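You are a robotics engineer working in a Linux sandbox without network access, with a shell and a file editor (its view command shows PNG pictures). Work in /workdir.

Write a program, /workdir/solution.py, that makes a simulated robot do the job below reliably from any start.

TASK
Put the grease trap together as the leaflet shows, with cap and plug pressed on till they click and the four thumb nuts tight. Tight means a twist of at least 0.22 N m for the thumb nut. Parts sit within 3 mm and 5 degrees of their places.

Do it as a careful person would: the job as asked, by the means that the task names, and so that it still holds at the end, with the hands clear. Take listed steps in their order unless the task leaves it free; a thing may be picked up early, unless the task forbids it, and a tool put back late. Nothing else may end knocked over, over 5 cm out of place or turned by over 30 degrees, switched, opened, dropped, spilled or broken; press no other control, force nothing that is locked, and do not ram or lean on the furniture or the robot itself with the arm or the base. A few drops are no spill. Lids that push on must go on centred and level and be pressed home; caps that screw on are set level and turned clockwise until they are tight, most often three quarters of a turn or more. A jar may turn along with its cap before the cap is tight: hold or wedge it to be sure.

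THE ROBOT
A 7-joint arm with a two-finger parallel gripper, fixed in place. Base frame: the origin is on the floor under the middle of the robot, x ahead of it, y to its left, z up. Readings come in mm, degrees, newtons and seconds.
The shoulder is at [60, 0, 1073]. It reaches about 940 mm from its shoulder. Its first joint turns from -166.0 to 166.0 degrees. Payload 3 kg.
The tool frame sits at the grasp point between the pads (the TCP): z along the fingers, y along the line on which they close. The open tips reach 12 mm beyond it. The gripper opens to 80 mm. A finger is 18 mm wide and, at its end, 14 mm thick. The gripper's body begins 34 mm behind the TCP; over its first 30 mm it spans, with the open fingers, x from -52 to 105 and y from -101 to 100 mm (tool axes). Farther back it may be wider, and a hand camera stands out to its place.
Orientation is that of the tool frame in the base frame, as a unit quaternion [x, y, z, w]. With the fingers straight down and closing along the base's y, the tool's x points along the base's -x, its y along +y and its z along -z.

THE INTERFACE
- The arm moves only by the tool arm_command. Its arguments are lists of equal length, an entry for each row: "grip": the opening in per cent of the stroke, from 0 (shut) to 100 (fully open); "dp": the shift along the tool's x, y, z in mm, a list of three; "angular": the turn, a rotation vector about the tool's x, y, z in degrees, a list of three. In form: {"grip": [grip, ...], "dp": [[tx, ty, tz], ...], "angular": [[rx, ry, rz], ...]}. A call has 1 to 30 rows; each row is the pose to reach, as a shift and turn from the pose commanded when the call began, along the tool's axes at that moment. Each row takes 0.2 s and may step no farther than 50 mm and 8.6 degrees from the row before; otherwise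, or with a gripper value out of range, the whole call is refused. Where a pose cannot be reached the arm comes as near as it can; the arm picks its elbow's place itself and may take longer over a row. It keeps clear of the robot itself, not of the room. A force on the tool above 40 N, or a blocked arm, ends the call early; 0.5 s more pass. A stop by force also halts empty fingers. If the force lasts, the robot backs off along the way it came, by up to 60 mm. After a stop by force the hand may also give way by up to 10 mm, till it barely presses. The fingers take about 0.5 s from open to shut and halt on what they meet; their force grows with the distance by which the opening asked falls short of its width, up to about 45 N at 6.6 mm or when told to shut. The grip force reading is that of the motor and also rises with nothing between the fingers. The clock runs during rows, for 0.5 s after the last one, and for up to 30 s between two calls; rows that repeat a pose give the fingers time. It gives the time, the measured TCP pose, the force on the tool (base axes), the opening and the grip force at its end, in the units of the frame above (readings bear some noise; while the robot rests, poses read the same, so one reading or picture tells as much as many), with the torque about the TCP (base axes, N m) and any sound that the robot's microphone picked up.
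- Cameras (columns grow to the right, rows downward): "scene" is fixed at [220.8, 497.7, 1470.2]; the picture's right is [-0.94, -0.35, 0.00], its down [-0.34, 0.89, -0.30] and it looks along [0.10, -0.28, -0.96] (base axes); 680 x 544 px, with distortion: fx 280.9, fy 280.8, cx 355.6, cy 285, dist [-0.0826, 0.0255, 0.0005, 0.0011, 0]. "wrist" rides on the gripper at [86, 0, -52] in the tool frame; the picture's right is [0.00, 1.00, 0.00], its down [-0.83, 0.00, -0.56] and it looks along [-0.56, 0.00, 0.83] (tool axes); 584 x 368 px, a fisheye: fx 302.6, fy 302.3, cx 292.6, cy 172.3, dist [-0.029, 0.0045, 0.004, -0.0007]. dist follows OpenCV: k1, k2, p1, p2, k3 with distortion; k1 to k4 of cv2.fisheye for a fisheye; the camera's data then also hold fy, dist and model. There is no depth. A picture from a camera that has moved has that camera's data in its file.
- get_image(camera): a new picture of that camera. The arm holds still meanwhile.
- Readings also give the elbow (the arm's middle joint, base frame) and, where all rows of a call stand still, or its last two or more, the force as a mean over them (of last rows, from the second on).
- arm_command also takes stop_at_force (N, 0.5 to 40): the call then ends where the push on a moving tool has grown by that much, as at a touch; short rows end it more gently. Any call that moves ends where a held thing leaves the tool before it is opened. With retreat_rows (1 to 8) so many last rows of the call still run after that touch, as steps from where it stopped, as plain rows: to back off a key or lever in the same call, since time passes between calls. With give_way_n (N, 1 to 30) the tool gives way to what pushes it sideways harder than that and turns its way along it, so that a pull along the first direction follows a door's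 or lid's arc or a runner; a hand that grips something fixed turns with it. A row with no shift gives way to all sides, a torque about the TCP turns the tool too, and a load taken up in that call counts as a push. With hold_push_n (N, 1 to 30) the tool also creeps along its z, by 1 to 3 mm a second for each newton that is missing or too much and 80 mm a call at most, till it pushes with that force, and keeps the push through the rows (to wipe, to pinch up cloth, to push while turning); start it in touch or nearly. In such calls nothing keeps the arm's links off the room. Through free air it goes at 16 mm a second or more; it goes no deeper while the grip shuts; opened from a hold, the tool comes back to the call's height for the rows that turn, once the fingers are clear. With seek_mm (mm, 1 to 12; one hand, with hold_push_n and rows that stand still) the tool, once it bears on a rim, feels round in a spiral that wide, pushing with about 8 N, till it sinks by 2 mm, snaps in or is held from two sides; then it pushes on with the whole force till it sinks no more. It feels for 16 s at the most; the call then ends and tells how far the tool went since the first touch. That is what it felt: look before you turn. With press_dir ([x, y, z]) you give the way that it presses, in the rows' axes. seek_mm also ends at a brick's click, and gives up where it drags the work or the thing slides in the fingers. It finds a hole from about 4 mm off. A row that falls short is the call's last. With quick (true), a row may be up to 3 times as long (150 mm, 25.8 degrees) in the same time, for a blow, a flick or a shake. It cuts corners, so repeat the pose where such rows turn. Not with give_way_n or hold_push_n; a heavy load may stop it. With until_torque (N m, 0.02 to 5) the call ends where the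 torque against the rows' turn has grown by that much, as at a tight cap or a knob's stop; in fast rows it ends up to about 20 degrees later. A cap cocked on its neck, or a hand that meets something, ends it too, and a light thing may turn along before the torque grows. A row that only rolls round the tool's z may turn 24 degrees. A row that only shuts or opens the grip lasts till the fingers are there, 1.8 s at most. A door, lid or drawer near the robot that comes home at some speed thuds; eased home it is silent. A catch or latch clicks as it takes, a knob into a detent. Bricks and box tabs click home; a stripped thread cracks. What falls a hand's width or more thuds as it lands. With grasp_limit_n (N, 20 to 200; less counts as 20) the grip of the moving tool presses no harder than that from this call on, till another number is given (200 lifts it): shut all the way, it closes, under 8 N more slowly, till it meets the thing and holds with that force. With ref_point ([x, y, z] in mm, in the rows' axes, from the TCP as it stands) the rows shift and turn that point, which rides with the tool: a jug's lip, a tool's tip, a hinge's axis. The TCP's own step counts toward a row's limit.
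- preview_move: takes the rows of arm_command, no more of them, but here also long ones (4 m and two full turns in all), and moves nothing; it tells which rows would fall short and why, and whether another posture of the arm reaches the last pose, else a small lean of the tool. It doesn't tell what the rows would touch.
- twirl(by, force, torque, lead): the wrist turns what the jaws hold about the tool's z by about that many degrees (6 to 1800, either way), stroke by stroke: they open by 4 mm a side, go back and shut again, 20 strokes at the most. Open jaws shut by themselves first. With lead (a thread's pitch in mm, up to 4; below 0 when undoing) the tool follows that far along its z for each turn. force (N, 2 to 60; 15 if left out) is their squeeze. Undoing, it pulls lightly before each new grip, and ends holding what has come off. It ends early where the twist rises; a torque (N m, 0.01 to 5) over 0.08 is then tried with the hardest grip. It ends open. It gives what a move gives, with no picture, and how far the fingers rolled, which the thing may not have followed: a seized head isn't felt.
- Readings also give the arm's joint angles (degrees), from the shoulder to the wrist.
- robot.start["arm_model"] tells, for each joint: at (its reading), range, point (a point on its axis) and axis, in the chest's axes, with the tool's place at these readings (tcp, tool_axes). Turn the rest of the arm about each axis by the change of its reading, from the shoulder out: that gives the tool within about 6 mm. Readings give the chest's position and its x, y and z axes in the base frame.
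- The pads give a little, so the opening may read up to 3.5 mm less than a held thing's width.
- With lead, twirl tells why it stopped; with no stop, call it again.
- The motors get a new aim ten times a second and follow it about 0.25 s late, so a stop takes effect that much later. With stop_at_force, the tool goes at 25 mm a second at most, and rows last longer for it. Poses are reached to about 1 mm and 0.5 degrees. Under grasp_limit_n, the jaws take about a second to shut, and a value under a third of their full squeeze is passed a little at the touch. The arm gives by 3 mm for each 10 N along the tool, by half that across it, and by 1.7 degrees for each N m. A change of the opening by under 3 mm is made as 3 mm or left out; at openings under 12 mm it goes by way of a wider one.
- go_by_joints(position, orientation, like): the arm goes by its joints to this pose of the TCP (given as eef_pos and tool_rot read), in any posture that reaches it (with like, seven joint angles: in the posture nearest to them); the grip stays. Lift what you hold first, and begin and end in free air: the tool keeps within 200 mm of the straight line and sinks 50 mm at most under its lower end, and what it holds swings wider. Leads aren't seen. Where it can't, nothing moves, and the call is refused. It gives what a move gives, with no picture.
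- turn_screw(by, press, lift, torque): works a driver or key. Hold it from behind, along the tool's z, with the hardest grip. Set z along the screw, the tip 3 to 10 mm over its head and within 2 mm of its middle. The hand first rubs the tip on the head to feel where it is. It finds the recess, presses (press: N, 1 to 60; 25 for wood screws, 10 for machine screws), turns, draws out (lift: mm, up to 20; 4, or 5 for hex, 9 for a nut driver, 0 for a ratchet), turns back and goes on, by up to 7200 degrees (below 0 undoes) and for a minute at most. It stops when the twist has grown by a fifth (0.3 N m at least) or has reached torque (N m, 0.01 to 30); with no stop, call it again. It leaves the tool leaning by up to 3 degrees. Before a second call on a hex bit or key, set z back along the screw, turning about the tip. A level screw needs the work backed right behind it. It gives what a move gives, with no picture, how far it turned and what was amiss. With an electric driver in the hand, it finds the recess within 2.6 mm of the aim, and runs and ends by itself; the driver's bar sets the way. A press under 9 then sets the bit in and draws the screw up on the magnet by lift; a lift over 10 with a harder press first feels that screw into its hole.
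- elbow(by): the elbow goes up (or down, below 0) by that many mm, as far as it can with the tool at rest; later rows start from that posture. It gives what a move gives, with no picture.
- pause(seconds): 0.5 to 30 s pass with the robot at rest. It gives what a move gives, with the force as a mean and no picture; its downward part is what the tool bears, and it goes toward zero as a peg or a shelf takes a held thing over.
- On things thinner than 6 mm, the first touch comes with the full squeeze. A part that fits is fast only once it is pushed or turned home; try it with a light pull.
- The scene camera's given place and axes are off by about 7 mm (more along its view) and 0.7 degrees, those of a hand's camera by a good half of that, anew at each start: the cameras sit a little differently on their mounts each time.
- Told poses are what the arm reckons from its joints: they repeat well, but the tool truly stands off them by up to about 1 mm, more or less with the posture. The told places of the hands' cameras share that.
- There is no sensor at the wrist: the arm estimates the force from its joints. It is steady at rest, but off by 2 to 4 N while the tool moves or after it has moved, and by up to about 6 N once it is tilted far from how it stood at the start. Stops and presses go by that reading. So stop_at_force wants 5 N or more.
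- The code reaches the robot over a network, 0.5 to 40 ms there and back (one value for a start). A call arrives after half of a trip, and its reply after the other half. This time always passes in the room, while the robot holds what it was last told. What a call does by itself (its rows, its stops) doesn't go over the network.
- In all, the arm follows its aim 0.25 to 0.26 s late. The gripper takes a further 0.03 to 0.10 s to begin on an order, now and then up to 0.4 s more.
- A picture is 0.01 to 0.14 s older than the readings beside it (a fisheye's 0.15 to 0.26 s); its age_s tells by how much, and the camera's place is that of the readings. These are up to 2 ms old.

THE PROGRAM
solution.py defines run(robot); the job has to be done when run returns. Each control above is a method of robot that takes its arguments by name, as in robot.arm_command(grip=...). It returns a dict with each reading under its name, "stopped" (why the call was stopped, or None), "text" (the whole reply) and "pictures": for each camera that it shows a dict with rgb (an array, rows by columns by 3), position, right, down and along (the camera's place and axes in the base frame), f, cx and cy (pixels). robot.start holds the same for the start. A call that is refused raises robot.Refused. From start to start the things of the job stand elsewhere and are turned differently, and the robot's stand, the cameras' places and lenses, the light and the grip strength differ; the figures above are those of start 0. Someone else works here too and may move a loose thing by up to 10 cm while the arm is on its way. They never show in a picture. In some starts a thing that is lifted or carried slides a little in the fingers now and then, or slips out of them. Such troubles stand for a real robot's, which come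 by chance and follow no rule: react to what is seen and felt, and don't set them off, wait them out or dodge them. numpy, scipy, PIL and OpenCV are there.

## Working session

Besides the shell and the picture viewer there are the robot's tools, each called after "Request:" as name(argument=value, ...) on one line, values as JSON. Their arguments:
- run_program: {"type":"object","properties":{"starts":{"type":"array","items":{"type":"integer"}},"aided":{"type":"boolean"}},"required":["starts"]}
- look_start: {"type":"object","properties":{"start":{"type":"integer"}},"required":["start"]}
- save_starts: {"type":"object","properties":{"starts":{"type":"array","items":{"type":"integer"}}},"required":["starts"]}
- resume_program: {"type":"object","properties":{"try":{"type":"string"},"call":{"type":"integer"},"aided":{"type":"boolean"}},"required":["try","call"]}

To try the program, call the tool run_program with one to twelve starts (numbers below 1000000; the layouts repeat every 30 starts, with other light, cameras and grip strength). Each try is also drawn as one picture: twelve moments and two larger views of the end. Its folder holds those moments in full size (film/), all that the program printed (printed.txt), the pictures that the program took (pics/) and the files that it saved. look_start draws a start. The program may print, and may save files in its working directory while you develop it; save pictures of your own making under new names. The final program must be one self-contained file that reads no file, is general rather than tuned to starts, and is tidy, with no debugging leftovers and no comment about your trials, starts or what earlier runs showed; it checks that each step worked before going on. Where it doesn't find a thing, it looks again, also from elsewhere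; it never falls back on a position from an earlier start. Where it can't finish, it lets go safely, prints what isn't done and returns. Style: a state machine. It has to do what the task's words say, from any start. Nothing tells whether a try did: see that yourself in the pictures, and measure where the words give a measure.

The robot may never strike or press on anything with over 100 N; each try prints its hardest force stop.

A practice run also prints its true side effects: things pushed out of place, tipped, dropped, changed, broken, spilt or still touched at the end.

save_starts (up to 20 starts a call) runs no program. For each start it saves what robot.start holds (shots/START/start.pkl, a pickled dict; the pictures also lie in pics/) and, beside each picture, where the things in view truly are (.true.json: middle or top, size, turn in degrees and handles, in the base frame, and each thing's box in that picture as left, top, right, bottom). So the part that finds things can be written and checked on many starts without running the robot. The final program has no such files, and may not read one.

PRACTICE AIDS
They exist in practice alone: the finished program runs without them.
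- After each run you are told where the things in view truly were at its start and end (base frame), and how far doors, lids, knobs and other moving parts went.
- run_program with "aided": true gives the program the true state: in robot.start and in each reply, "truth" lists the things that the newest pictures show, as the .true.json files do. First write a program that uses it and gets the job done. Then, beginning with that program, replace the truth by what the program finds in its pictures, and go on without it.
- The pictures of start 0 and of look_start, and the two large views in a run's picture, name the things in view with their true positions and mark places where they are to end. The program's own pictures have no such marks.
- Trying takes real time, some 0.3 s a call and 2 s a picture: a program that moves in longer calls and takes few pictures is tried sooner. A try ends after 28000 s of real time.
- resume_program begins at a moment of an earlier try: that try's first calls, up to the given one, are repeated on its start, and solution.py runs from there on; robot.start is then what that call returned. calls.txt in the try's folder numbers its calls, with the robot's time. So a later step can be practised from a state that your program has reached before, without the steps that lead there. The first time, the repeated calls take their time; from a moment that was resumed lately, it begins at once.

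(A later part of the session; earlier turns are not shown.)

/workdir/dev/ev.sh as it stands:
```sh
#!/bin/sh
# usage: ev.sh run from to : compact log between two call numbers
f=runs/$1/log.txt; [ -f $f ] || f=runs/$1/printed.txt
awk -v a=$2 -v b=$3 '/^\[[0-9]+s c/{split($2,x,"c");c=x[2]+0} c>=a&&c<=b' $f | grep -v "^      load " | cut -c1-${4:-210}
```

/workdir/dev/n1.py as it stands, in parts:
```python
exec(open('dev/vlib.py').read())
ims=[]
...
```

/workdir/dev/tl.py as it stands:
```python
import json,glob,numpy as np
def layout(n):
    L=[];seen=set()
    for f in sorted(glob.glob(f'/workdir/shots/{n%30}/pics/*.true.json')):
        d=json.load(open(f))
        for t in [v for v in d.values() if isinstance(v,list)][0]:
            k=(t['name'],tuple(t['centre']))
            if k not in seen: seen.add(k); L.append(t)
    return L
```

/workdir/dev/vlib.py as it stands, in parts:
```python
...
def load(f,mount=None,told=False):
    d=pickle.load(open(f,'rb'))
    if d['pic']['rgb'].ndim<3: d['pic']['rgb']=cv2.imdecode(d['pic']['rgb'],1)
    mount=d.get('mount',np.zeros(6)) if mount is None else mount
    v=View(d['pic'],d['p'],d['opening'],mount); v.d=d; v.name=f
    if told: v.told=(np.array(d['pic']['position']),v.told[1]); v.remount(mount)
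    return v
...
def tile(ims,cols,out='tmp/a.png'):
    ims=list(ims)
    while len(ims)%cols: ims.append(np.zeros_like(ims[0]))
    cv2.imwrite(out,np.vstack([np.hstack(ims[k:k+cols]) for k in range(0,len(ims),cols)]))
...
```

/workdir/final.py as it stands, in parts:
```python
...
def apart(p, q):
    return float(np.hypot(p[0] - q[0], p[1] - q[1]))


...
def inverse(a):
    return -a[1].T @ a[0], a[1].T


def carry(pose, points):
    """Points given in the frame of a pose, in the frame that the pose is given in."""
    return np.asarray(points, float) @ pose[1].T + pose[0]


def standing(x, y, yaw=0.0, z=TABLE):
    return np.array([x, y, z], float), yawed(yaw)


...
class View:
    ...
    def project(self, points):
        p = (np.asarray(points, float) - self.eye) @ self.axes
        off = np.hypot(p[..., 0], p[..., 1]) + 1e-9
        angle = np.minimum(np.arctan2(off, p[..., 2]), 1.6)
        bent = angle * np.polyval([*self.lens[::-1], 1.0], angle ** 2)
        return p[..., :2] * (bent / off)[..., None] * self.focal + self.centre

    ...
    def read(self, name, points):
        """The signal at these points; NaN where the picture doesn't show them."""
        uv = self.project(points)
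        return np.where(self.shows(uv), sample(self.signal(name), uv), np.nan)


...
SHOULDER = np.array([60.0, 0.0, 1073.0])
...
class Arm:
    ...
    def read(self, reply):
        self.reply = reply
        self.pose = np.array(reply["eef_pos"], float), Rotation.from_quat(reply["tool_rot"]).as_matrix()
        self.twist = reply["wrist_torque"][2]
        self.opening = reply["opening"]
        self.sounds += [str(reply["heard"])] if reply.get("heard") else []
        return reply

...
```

View /workdir/tmp/a.png

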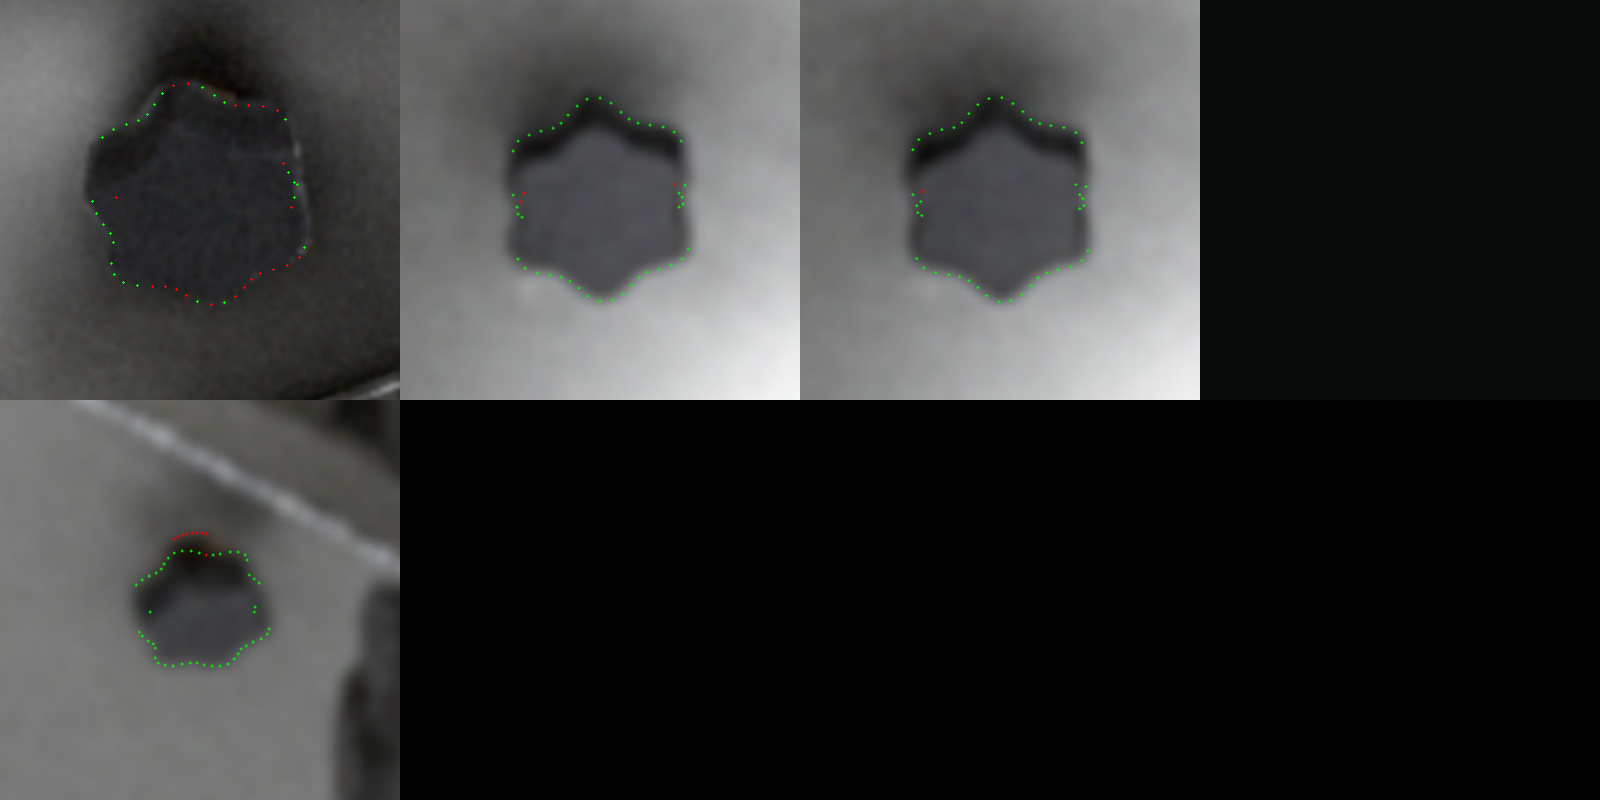

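```bash
cd /workdir && cat > dev/crop.py <<'EOF'
exec(open('dev/vlib.py').read())
# crop.py x,y,z halfsize_mm cols files...
P=np.array(list(map(float,sys.argv[1].split(',')))); half=float(sys.argv[2]); ims=[]
for f in sys.argv[4:]:
    if ',' in f: P=np.array(list(map(float,f.split(',')))); continue
    v=load(f); uv=v.project(P)
    if not (0<uv[0]<584 and 0<uv[1]<368): continue
    r=half*302/np.linalg.norm(P-v.eye); im=(255*(np.clip(v.d['pic']['rgb'][:,:,::-1],0,255)/255.)**.75).astype(np.uint8)
    s=150/r; im=cv2.warpAffine(im,np.array([[s,0,150-s*uv[0]],[0,s,150-s*uv[1]]]),(300,300),flags=cv2.INTER_CUBIC)
    cv2.putText(im,f.split('/')[-1][:-4],(4,16),0,.5,(0,255,255),1); ims.append(im)
tile(ims[:18],int(sys.argv[3]))
EOF
python3 dev/crop.py 465,168,752 40 6 runs/020_start93/v04[3-7]*.pkl 296,492,757 runs/020_start115/v07[4-7]*.pkl runs/020_start115/v08[0-9]*.pkl  515,751,744 runs/020_start91/v0[0-1]*.pkl runs/020_start91/v0[6-7]*.pkl; sh dev/ev.sh 020_start91 255 275 200
```

```text
[586s c255 725r] release washer over 0.1 F [ 0.1 -0.2  2.4] xy [ 0.5 -0.8]
[588s c258 729r] check washer sounds ['snap']
    look v058_check [ 220.5  595.9 1009.5] spin 0 err [ 0.1 -0.1 -0.5] q3 9.8
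      fit track_trap [-0.2 -0.   0.   0.   0.   0.1] sup 0.95 shown 0.92
      fit in_place [ 0.3  0.3 -1.2  0.   0.   0. ] sup 0.72 shown 1.00
[590s c260 730r] find washer 
    look v059_find [ 461.3  661.2 1040. ] spin 0 err [0.4 0.6 0. ] q3 3.8
      seen wash(516,751)1.50
[593s c262 734r] find washer 
    look v060_find [ 512.   626.7 1040. ] spin 94 err [-0.1  0.1  0. ] q3 16.2
      seen wash(516,750)1.50
[598s c264 740r] find washer 
    look v061_find [ 413.   687.3 1039.9] spin -64 err [ 0.1 -0.1 -0.1] q3 -2.4
      seen wash(517,751)1.50 wash(775,415)0.15
[605s c266 747r] find washer 
    look v062_find [ 500.   634.7 1039.9] spin 49 err [ 0.  -0.5 -0.1] q3 8.5
      seen wash(517,750)1.50
[611s c268 752r] find washer 
[611s c268 752r] search washer 
    look v063_search [ 366.2  662.3 1040. ] spin -0 err [ 0.2 -0.5  0. ] q3 5.4
      seen
    look v064_search [ 291.1  499.3 1039.5] spin 0 err [ 0.6 -0.1 -0.5] q3 7.2
      seen wash(658,242)0.40 thum(194,575)1.50 thum(321,455)0.95
    look v065_search [ 198.7  299.7 1039.2] spin 0 err [ 0.4  0.1 -0.8] q3 4.0
      seen wash(658,242)0.46 thum(158,521)0.83 thum(92,597)0.96
    look v066_search [  76.2  329.2 1039.6] spin 0 err [ 0.2 -0.4 -0.4] q3 11.0
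      seen wash(488,621)0.15 thum(92,597)1.33 thum(157,522)1.05 thum(321,455)0.57
    look v067_search [ -48.4  310.9 1039.8] spin 0 err [ 0.2 -0.7 -0.2] q3 -5.3
      seen thum(91,597)1.50
    look v068_search [-121.   519.5 1039.8] spin 0 err [ 0.   0.2 -0.2] q3 -3.4
      seen thum(90,597)1.50 thum(-130,601)0.15
    look v069_search [  87.   549.5 1039.7] spin 0 err [ 0.3  0.1 -0.3] q3 -10.9
      seen thum(92,598)1.50 thum(158,522)0.52 thum(195,575)0.16
    look v070_search [  95.   728.9 1039.8] spin -0 err [-0.4 -0.2 -0.2] q3 -7.5
      seen
    look v071_search [-180.4  689.6 1039.9] spin -0 err [-0.1  0.3 -0.1] q3 -1.3
      seen
    look v072_search [ 312.2  213.1 1040. ] spin 0 err [0.2 0.  0. ] q3 0.7
      seen thum(158,522)0.85 thum(92,598)1.50 thum(194,575)0.41
    look v073_search [ 378.1   86.8 1040.1] spin -0 err [-0.3  0.2  0.1] q3 -7.4
      seen
    look v074_search [ 591.   144.6 1040.2] spin -0 err [0.3 0.2 0.2] q3 -9.0
      seen
    look v075_search [ 763.7  191.  1040.1] spin -0 err [-0.7 -0.6  0.1] q3 -7.5
      seen
    look v076_search [ 480.   355.1 1040.3] spin 0 err [ 0.  -0.   0.3] q3 1.7
      seen wash(724,591)0.17
    look v077_search [ 617.2  471.4 1039.8] spin 0 err [-0.2  0.  -0.2] q3 2.2
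      seen wash(517,752)1.50
```

View /workdir/tmp/a.png

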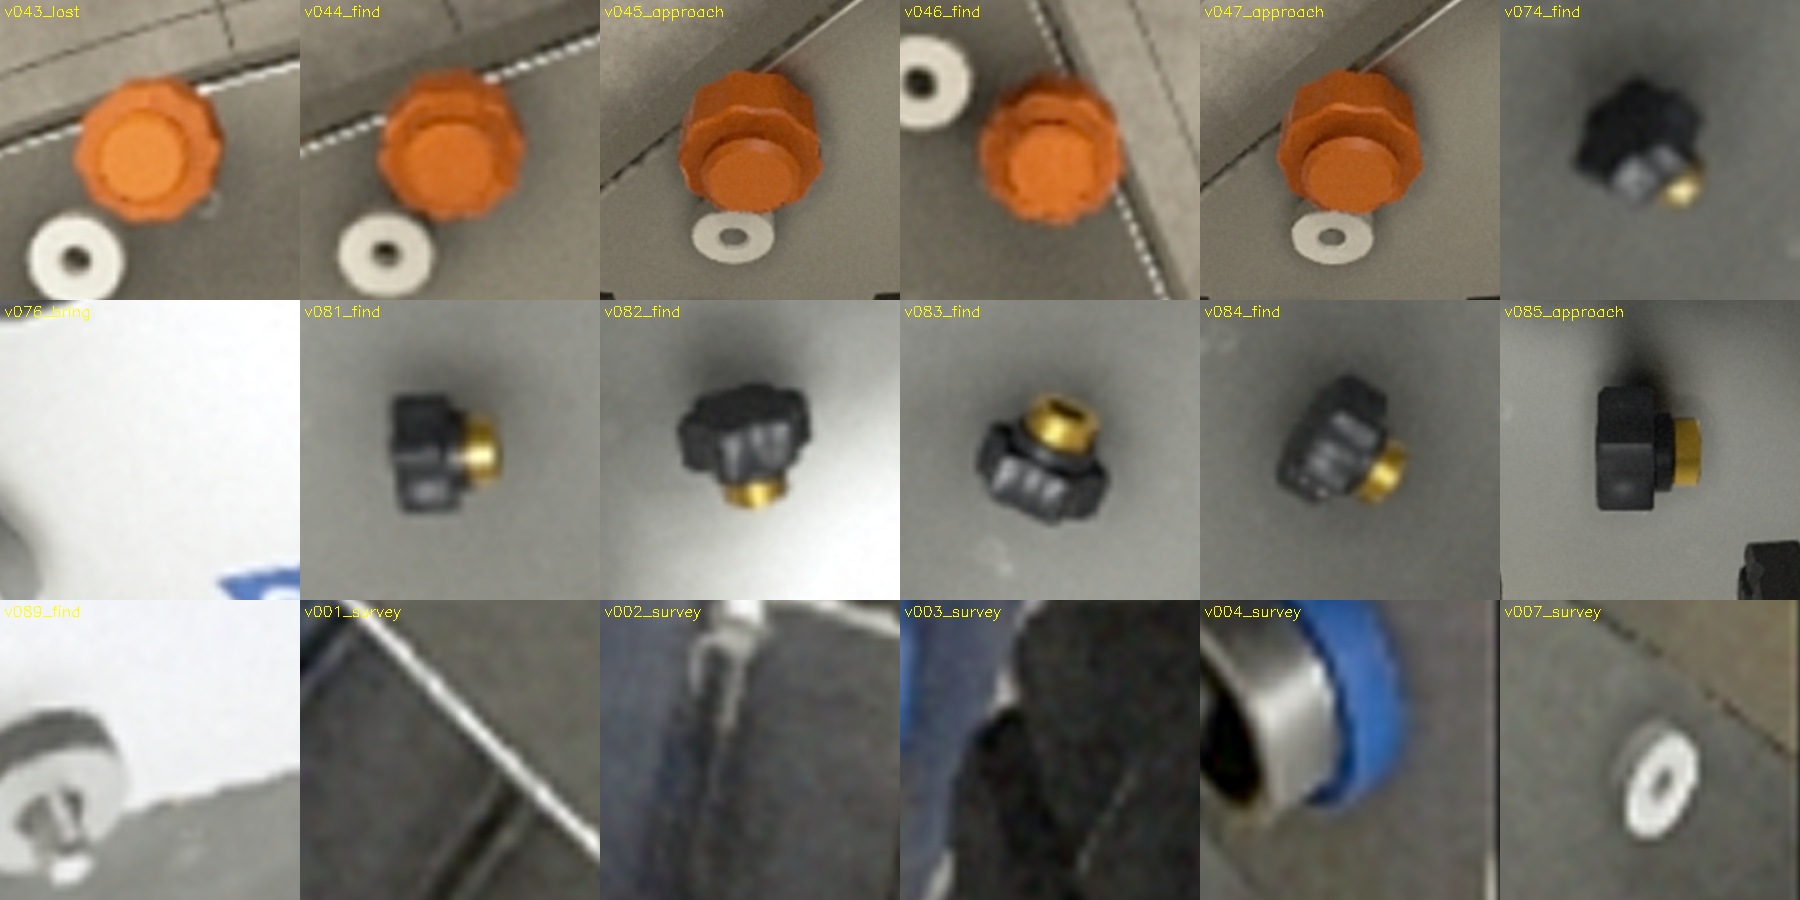

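```bash
cd /workdir && cat > dev/l1.py <<'EOF'
exec(open('dev/vlib.py').read()); exec(open('dev/tl.py').read())
for n in range(30):
    L=layout(n); tr=[t for t in L if t['name']=='grease trap'][0]; P=standing(*tr['centre'][:2],tr['yaw'])
    c=Counter(t['name'].split()[-1] for t in L)
    far=[(t['name'].split()[-1],round(apart(t['centre'],SHOULDER)),carry(inverse(P),t['centre'])[:2].round().tolist()) for t in L if t['name'].split()[-1] in('washer','nut','cap','plug','pipe') and (apart(t['centre'],SHOULDER)>770 or np.all(np.abs(carry(inverse(P),t['centre'])[:2])<(215,165)))]
    print(n,'w',c['washer'],'n',c['nut'],'trap r %.0f yaw %.0f'%(apart(P[0],SHOULDER),tr['yaw']),'robot',carry(inverse(P),SHOULDER)[:2].round(),far)
EOF
python3 dev/l1.py; cat shots/1/pics/000_scene.true.json | head -c 600
```

```text
0 w 4 n 3 trap r 716 yaw -133 robot [714.  49.] [('cap', 505, [212.0, 108.0]), ('nut', 514, [209.0, -42.0])]
1 w 3 n 4 trap r 701 yaw -45 robot [ 242. -658.] [('washer', 538, [30.0, -163.0]), ('nut', 590, [-70.0, -156.0]), ('nut', 525, [103.0, -151.0])]
2 w 4 n 3 trap r 733 yaw -45 robot [ 192. -707.] [('washer', 604, [-32.0, -146.0]), ('washer', 567, [98.0, -148.0])]
3 w 4 n 3 trap r 704 yaw -136 robot [704.  29.] [('washer', 498, [208.0, -16.0])]
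4 w 4 n 3 trap r 707 yaw -45 robot [ 249. -662.] [('washer', 630, [-138.0, -165.0]), ('washer', 555, [43.0, -146.0]), ('nut', 861, [-245.0, 43.0]), ('nut', 523, [103.0, -160.0])]
5 w 4 n 3 trap r 664 yaw -46 robot [  47. -663.] [('nut', 540, [-161.0, -164.0]), ('nut', 504, [-34.0, -165.0])]
6 w 4 n 3 trap r 610 yaw -45 robot [  42. -608.] [('washer', 464, [40.0, -144.0]), ('washer', 756, [205.0, 130.0]), ('nut', 470, [-100.0, -161.0]), ('nut', 463, [144.0, -156.0])]
7 w 4 n 3 trap r 639 yaw -46 robot [ 185. -611.] [('washer', 527, [-67.0, -149.0]), ('washer', 475, [210.0, -137.0]), ('plug', 486, [29.0, -152.0])]
8 w 4 n 3 trap r 637 yaw -46 robot [ 198. -605.] [('washer', 543, [-103.0, -154.0])]
9 w 4 n 3 trap r 503 yaw -47 robot [ -53. -501.] [('washer', 474, [210.0, -106.0])]
10 w 4 n 3 trap r 711 yaw -45 robot [  19. -711.] [('washer', 561, [16.0, -150.0]), ('nut', 551, [-42.0, -163.0])]
11 w 4 n 3 trap r 638 yaw -45 robot [ 177. -613.] [('washer', 469, [49.0, -162.0])]
12 w 4 n 3 trap r 643 yaw -50 robot [  53. -641.] []
13 w 4 n 3 trap r 596 yaw -89 robot [ 317. -505.] [('nut', 486, [-19.0, -153.0])]
14 w 4 n 3 trap r 677 yaw -43 robot [ 150. -660.] [('nut', 529, [-34.0, -164.0])]
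15 w 4 n 3 trap r 719 yaw -46 robot [ 110. -711.] [('washer', 569, [139.0, -143.0])]
16 w 4 n 3 trap r 658 yaw -45 robot [  -7. -658.] [('washer', 506, [11.0, -152.0]), ('washer', 525, [103.0, -144.0]), ('nut', 528, [-147.0, -148.0])]
17 w 4 n 3 trap r 609 yaw -46 robot [  82. -603.] [('washer', 454, [44.0, -151.0]), ('plug', 460, [197.0, -158.0]), ('nut', 460, [-39.0, -160.0])]
18 w 4 n 3 trap r 682 yaw -46 robot [ 154. -664.] [('washer', 712, [215.0, 45.0]), ('washer', 519, [138.0, -145.0]), ('nut', 543, [-43.0, -158.0]), ('nut', 593, [-147.0, -153.0])]
19 w 4 n 3 trap r 675 yaw -45 robot [ 318. -595.] [('washer', 479, [134.0, -153.0]), ('plug', 862, [242.0, 263.0])]
20 w 4 n 3 trap r 715 yaw -45 robot [  87. -709.] []
21 w 4 n 3 trap r 638 yaw -45 robot [ 192. -608.] [('washer', 485, [21.0, -154.0])]
22 w 4 n 3 trap r 678 yaw -45 robot [ 163. -658.] [('washer', 508, [89.0, -156.0]), ('washer', 847, [179.0, 189.0]), ('nut', 550, [-77.0, -163.0])]
23 w 4 n 3 trap r 513 yaw -46 robot [ -87. -506.] [('pipe', 446, [182.0, -149.0]), ('washer', 604, [204.0, 24.0]), ('washer', 714, [194.0, 150.0]), ('plug', 359, [-9.0, -156.0]), ('nut', 351, [-113.0, -155.0])]
24 w 4 n 3 trap r 610 yaw -45 robot [  42. -608.] [('pipe', 636, [204.0, 7.0]), ('cap', 782, [132.0, 169.0]), ('plug', 457, [150.0, -164.0])]
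25 w 4 n 3 trap r 726 yaw -130 robot [ 712. -142.] []
26 w 4 n 3 trap r 625 yaw -47 robot [ 183. -597.] [('washer', 460, [79.0, -149.0]), ('washer', 826, [141.0, 228.0]), ('nut', 521, [-93.0, -155.0])]
27 w 4 n 3 trap r 685 yaw -45 robot [ 192. -658.] [('washer', 545, [14.0, -143.0]), ('washer', 502, [162.0, -156.0])]
28 w 4 n 3 trap r 692 yaw -44 robot [ 218. -657.] [('washer', 522, [51.0, -162.0]), ('nut', 592, [-105.0, -162.0])]
29 w 4 n 3 trap r 655 yaw -90 robot [ 103. -647.] [('nut', 506, [-14.0, -155.0])]
{"time_s": 0.0, "things": [{"name": "grease trap", "centre": [354.0, 636.0, 828.0], "size": [328.0, 222.0, 176.0], "yaw": -45.0, "tilt": 0, "foot_top_z": [740.0, 916.0], "box": [400, 158, 485, 235]}, {"name": "screen plate", "centre": [718.0, 501.0, 817.0], "size": [154.0, 4.0, 139.0], "yaw": -73.0, "tilt": 0, "foot_top_z": [748.0, 887.0], "box": [535, 202, 559, 260]}, {"name": "weir plate", "centre": [645.0, 479.0, 817.0], "size": [154.0, 4.0, 139.0], "yaw": -73.0, "tilt": 0, "foot_top_z": [748.0, 887.0], "box": [507, 201, 535, 260]}, {"name": "scum plate", "centre": [681.0, 490.0, 817.0], "s
```

```bash
cd /workdir && ls && wc -l src/*.py dev/*.py && cat src/a_base.py src/b_view.py
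```

```text
dev
final.py
pics
runs
shots
solution.py
src
start0
tmp
    71 src/a_base.py
   239 src/b_view.py
   284 src/c_find.py
   161 src/d_arm.py
   401 src/e_plan.py
   402 src/f_job.py
    23 dev/c1.py
    11 dev/crop.py
    20 dev/dlib.py
    67 dev/dlog.py
    17 dev/e1.py
    10 dev/e2.py
    23 dev/e3.py
     8 dev/e4.py
    11 dev/e5.py
    10 dev/e6.py
     5 dev/e7.py
    39 dev/g1.py
    14 dev/g2.py
    16 dev/g3.py
    20 dev/g4.py
    35 dev/g5.py
    33 dev/g6.py
    22 dev/g7.py
    14 dev/g8.py
    20 dev/k.py
    23 dev/k2.py
     6 dev/l1.py
    10 dev/n1.py
    23 dev/p1.py
    14 dev/p2.py
    28 dev/p3.py
    19 dev/p4.py
    28 dev/p5.py
    17 dev/show.py
    14 dev/t1.py
     9 dev/tl.py
    11 dev/tr.py
    56 dev/vlib.py
    13 dev/x1.py
     8 dev/x10.py
    15 dev/x2.py
    18 dev/x3.py
    33 dev/x4.py
    68 dev/x5.py
    19 dev/x6.py
    55 dev/x7.py
    10 dev/x8.py
    77 dev/xlib.py
  2550 total
"""Puts the grease trap together: plates, basket, dip pipe, cap, lid, plug, washers, thumb nuts.

Lengths are in mm and angles in degrees. A pose is a pair (position, axes) in the base frame.
"""
from collections import Counter
from dataclasses import dataclass, replace

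import cv2
import numpy as np
from scipy.spatial.transform import Rotation

TABLE = 740.0
UP = np.array([0.0, 0.0, 1.0])

# ---------------------------------------------------------------- geometry


def unit(v):
    v = np.asarray(v, float)
    return v / np.linalg.norm(v, axis=-1, keepdims=True)


def turn(vector):
    return Rotation.from_rotvec(vector, degrees=True).as_matrix()


def rotvec(axes):
    return Rotation.from_matrix(axes).as_rotvec(degrees=True)


def yawed(angle):
    c, s = np.cos(np.radians(angle)), np.sin(np.radians(angle))
    return np.array([[c, -s, 0.0], [s, c, 0.0], [0.0, 0.0, 1.0]])


def bearing(v):
    return float(np.degrees(np.arctan2(v[1], v[0])))


def wrap(angle, low=-180.0, period=360.0):
    return (angle - low) % period + low


def at_height(p, z):
    return np.array([p[0], p[1], z], float)


def apart(p, q):
    return float(np.hypot(p[0] - q[0], p[1] - q[1]))


def compose(a, b):
    return a[0] + a[1] @ b[0], a[1] @ b[1]


def inverse(a):
    return -a[1].T @ a[0], a[1].T


def carry(pose, points):
    """Points given in the frame of a pose, in the frame that the pose is given in."""
    return np.asarray(points, float) @ pose[1].T + pose[0]


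def standing(x, y, yaw=0.0, z=TABLE):
    return np.array([x, y, z], float), yawed(yaw)


def shifted(pose, by):
    return pose[0] + by, pose[1]


# ---------------------------------------------------------------- the hand's camera

CAMERA_PLACE = np.array([86.0, 0.0, -52.0])
HUES = {"red": (0, 13), "orange": (22, 11), "yellow": (48, 13), "green": (138, 38), "blue": (219, 22)}


def sample(image, uv):
    flat = np.ascontiguousarray(uv.reshape(-1, uv.shape[-2], 2), np.float32)
    return cv2.remap(image, flat, None, cv2.INTER_CUBIC, borderMode=cv2.BORDER_REPLICATE).reshape(uv.shape[:-1])


def corners(low, high):
    return np.array([[x, y, z] for x in (low[0], high[0]) for y in (low[1], high[1]) for z in (low[2], high[2])], float)


class View:
    """A picture of the hand's camera. The mount is that camera's error: a shift and a turn in its own axes."""

    def __init__(self, picture, tool_position, opening, mount):
        self.focal = np.array([picture["f"], picture["fy"]])
        self.centre = np.array([picture["cx"], picture["cy"]])
        self.lens = np.array(picture["dist"], float)
        told = Rotation.from_matrix(np.column_stack([picture["right"], picture["down"], picture["along"]])).as_matrix()
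        nominal = Rotation.from_matrix([[0, -0.8271, -0.5621], [1, 0, 0], [0, -0.5621, 0.8271]]).as_matrix()
        self.tool = np.array(tool_position, float), told @ nominal.T
        self.told = carry(self.tool, CAMERA_PLACE), told
        self.remount(mount)
        rgb = picture["rgb"].astype(np.float32)
        plain = rgb[(rgb.max(2) - rgb.min(2) < 0.22 * rgb.max(2)) & (rgb.max(2) < 235)].mean(0)
        self.rgb = cv2.GaussianBlur(rgb * (plain.mean() / plain), (0, 0), 0.7)
        self.signals = {}
        self.clear = np.zeros(rgb.shape[:2], np.uint8)
        self.clear[3:-34, 3:-3] = 1
        self.clear[cv2.dilate((cv2.blur(rgb.max(2), (5, 5)) < 1.5).astype(np.uint8), np.ones((15, 15))) > 0] = 0
        for side in (-1, 1):
            y = side * (opening / 2 + np.array([-1.5, 15.0, 30.0]))
            self.hide(carry(self.tool, np.vstack([corners((-10, y[0], -12), (10, y[1], 13)),
                                                  corners((-12, y[0], -36), (12, y[2], -22))])))

    def remount(self, mount):
        self.eye, self.axes = compose(self.told, (mount[:3], turn(mount[3:])))

    def hide(self, points):
        """Leaves out the part of the picture that a body with these corners covers."""
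        spread = (points[:, None] + points[None]).reshape(-1, 3) / 2
        cv2.fillConvexPoly(self.clear, cv2.convexHull(np.round(self.project(spread)).astype(np.int32)), 0)

    def project(self, points):
        p = (np.asarray(points, float) - self.eye) @ self.axes
        off = np.hypot(p[..., 0], p[..., 1]) + 1e-9
        angle = np.minimum(np.arctan2(off, p[..., 2]), 1.6)
        bent = angle * np.polyval([*self.lens[::-1], 1.0], angle ** 2)
        return p[..., :2] * (bent / off)[..., None] * self.focal + self.centre

    def rays(self, uv):
        p = (np.asarray(uv, float) - self.centre) / self.focal
        bent = np.linalg.norm(p, axis=-1) + 1e-9
        angle = bent
        for _ in range(6):
            angle = bent / np.polyval([*self.lens[::-1], 1.0], angle ** 2)
        return np.concatenate([p * (np.sin(angle) / bent)[..., None], np.cos(angle)[..., None]], -1) @ self.axes.T

    def on_level(self, uv, z):
        ray = self.rays(uv)
        return self.eye + ray * ((z - self.eye[2]) / np.minimum(ray[..., 2], -1e-3))[..., None]

    def shows(self, uv):
        u, v = np.round(uv[..., 0]).astype(int), np.round(uv[..., 1]).astype(int)
        rows, columns = self.clear.shape
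        return self.clear[np.clip(v, 0, rows - 1), np.clip(u, 0, columns - 1)] > 0

    def signal(self, name):
        """'light' and 'dark' are brightness; a colour is its strength; 'is ' and a colour goes from 0 to 1."""
        if name not in self.signals:
            if name in ("light", "dark"):
                image = self.rgb.mean(2) * (1 if name == "light" else -1)
            else:
                hue, strength = cv2.split(cv2.cvtColor(self.rgb, cv2.COLOR_RGB2HSV))[0], np.ptp(self.rgb, axis=2)
                middle, width = HUES[name.split()[-1]]
                near = np.clip(1.5 * (1.4 - np.abs(wrap(hue - middle)) / width), 0, 1)
                pure = np.clip((strength / (self.rgb.max(2) + 15) - 0.22) / 0.16, 0, 1)
                image = near * (pure if name.startswith("is ") else strength)
            self.signals[name] = image.astype(np.float32)
        return self.signals[name]

    def read(self, name, points):
        """The signal at these points; NaN where the picture doesn't show them."""
        uv = self.project(points)
        return np.where(self.shows(uv), sample(self.signal(name), uv), np.nan)


# ---------------------------------------------------------------- fitting outlines to pictures


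class Edge:
    """Points on an edge of a model, with its direction and the way that leads out of the body.

    The kind says what the signal does there: 'falls' outwards, 'jumps' either way, or has a 'ridge' 3 mm wide.
    """

    def __init__(self, points, along, outward, signal, kind="falls", weight=1.0):
        self.points = np.asarray(points, float).reshape(-1, 3)
        self.along = np.broadcast_to(along, self.points.shape)
        self.outward = np.broadcast_to(outward, self.points.shape)
        self.signal, self.kind, self.weight = signal, kind, weight


def line_edge(a, b, outward, signal, kind="falls", weight=1.0, spacing=5.0):
    a, b = np.array(a, float), np.array(b, float)
    count = max(3, int(np.linalg.norm(b - a) / spacing))
    share = (np.arange(count)[:, None] + 0.5) / count
    return Edge(a + (b - a) * share, unit(b - a), outward, signal, kind, weight)


def frame_edges(centre, half_x, half_y, signal, kind="falls", weight=1.0, margin=2.0, spacing=5.0):
    """The four sides of a level rectangle."""
    edges = []
    for out, run in (([half_x, 0, 0], [0, half_y - margin, 0]), ([0, half_y, 0], [half_x - margin, 0, 0])):
        for side in (-1, 1):
            middle = np.add(centre, np.multiply(out, side))
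            edges.append(line_edge(middle - run, middle + run, unit(out) * side, signal, kind, weight, spacing))
    return edges


def arc_edge(centre, radius, signal, kind="falls", weight=1.0, middle=0.0, span=360.0, count=36, hole=False):
    angle = np.radians(middle + span * ((np.arange(count) + 0.5) / count - 0.5))
    out = np.column_stack([np.cos(angle), np.sin(angle), 0 * angle])
    return Edge(np.add(centre, out * radius), np.cross(UP, out), -out if hole else out, signal, kind, weight)


def block_edges(eye, low, high, signal, weight=1.0, spacing=4.0):
    """The outline of a block as it is seen from the eye, less its foot."""
    faces = [(axis, side) for axis in range(3) for side in (0, 1)]
    bounds = np.array([low, high], float)
    seen = {(axis, side): (eye[axis] - bounds[side, axis]) * (2 * side - 1) > 0 for axis, side in faces}
    edges = []
    for first in faces:
        for second in faces:
            if first[0] != second[0] and seen[first] and not seen[second] and (2, 0) not in (first, second):
                ends = bounds.copy()
                outward = np.zeros(3)
                for axis, side in (first, second):
                    ends[:, axis] = bounds[side, axis]
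                    outward[axis] = 2 * side - 1
                inset = 0.08 * (ends[1] - ends[0])
                edges.append(line_edge(ends[0] + inset, ends[1] - inset, outward, signal, "falls", weight, spacing))
    return edges


def trace(view, pose, edge, reach):
    """Looks across an edge by so many pixels: where it was seen, the normal there, and how clearly."""
    points = carry(pose, edge.points)
    uv = view.project(points)
    along = unit(view.project(points + 0.5 * edge.along @ pose[1].T) - uv + 1e-9)
    normal = along[:, ::-1] * [1, -1]
    outward = ((view.project(points + 0.5 * edge.outward @ pose[1].T) - uv) * normal).sum(1) * 2
    normal *= np.where(outward < 0, -1, 1)[:, None]
    offsets = np.arange(-reach, reach + 0.01, 0.25 if reach < 5 else 0.5)
    image = view.signal(edge.signal)

    def profile(shift):
        return sample(image, uv[:, None] + normal[:, None] * (offsets + shift)[..., None])

    if edge.kind == "ridge":
        side = np.clip(2.0 * np.abs(outward), 2.0, 7.0)[:, None]
        inside, outside = profile(-side), profile(side)
        top = (profile(-0.2 * side) + profile(0.2 * side)) / 2
        response = np.minimum(top - inside, top - outside) + 0.1 * (top - inside)
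    else:
        response = profile(-1.0) - profile(1.0)
        response = np.abs(response) if edge.kind == "jumps" else response
    best = (response * (1 - 0.4 * (offsets / reach) ** 2)).argmax(1).clip(1, len(offsets) - 2)
    rows = np.arange(len(uv))
    for _ in range(2):
        best = (best + np.argmax([response[rows, best + k] for k in (-1, 0, 1)], axis=0) - 1).clip(1, len(offsets) - 2)
    before, peak, after = (response[rows, best + k] for k in (-1, 0, 1))
    bend = np.minimum(before - 2 * peak + after, -1e-6)
    offset = offsets[best] + np.clip(0.5 * (before - after) / bend, -1, 1) * (offsets[1] - offsets[0])
    found = uv + normal * offset[:, None]
    shown = view.shows(uv) & view.shows(uv + 3 * normal) & view.shows(uv - 3 * normal)
    clarity = np.clip((peak - 2.0) / 8.0, 0, 1) * (peak >= np.maximum(before, after)) * shown
    return found, normal, clarity, shown


class Fit:
    """Moves a model until its edges lie on those of the pictures.

    model(eye) gives the edges that show from a place; freedom gives, for shifts along the model's axes and turns
    about them, how far off the guess may be (0 holds it). With a mount, the camera's error is found as well.
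    """

    def __init__(self, views, model, guess, freedom, reaches=(8, 5, 3, 2), mount=None):
        self.views, self.model, self.guess, self.mount = views, model, guess, mount
        spread = np.array([*freedom, *([0] * 6 if mount is None else [3, 3, 6, 0.5, 0.5, 0.5])], float)
        self.free = np.flatnonzero(spread)
        self.spread = spread[self.free]
        self.change = np.zeros(12)
        self.pose = self.apply(self.change)
        for reach in reaches:
            self.match(reach)
            self.solve(max(0.5, reach / 4))
        self.match(2.5)
        close = np.abs(self.misses(self.change)) < 1.2
        self.shown = float(self.visible.mean())
        self.support = float((self.clarity * close).sum() / max((self.weights * self.visible).sum(), 1e-6))

    def apply(self, change):
        if self.mount is not None:
            for view in self.views:
                view.remount(self.mount + change[6:])
        return compose(self.guess, (change[:3], turn(change[3:6])))

    def match(self, reach):
        self.matches, columns = [], []
        for view in self.views:
            edges = self.model(carry(inverse(self.pose), view.eye))
            traces = [trace(view, self.pose, edge, reach) for edge in edges]
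            found, normal, clarity, shown = (np.concatenate(part) for part in zip(*traces))
            weights = np.concatenate([np.full(len(edge.points), edge.weight) for edge in edges])
            self.matches.append((view, np.vstack([edge.points for edge in edges]), found, normal))
            columns.append((clarity * weights, weights, shown))
        self.clarity, self.weights, self.visible = (np.concatenate(part) for part in zip(*columns))

    def misses(self, change):
        pose = self.apply(change)
        return np.concatenate([((view.project(carry(pose, points)) - found) * normal).sum(1)
                               for view, points, found, normal in self.matches])

    def solve(self, scale):
        miss = self.misses(self.change)
        slopes = np.column_stack([(self.misses(self.change + 0.01 * np.eye(12)[k]) - miss) * 100 for k in self.free])
        step = np.zeros(len(self.free))
        for width in (3 * scale, 2 * scale, scale, scale, scale):
            weight = self.clarity / (1 + ((miss + slopes @ step) / width) ** 2) ** 2
            step = -np.linalg.solve((slopes.T * weight) @ slopes + np.diag(self.spread ** -2.0),
                                    (slopes.T * weight) @ miss + self.change[self.free] / self.spread ** 2)
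        self.change[self.free] += step
        self.pose = self.apply(self.change)
```

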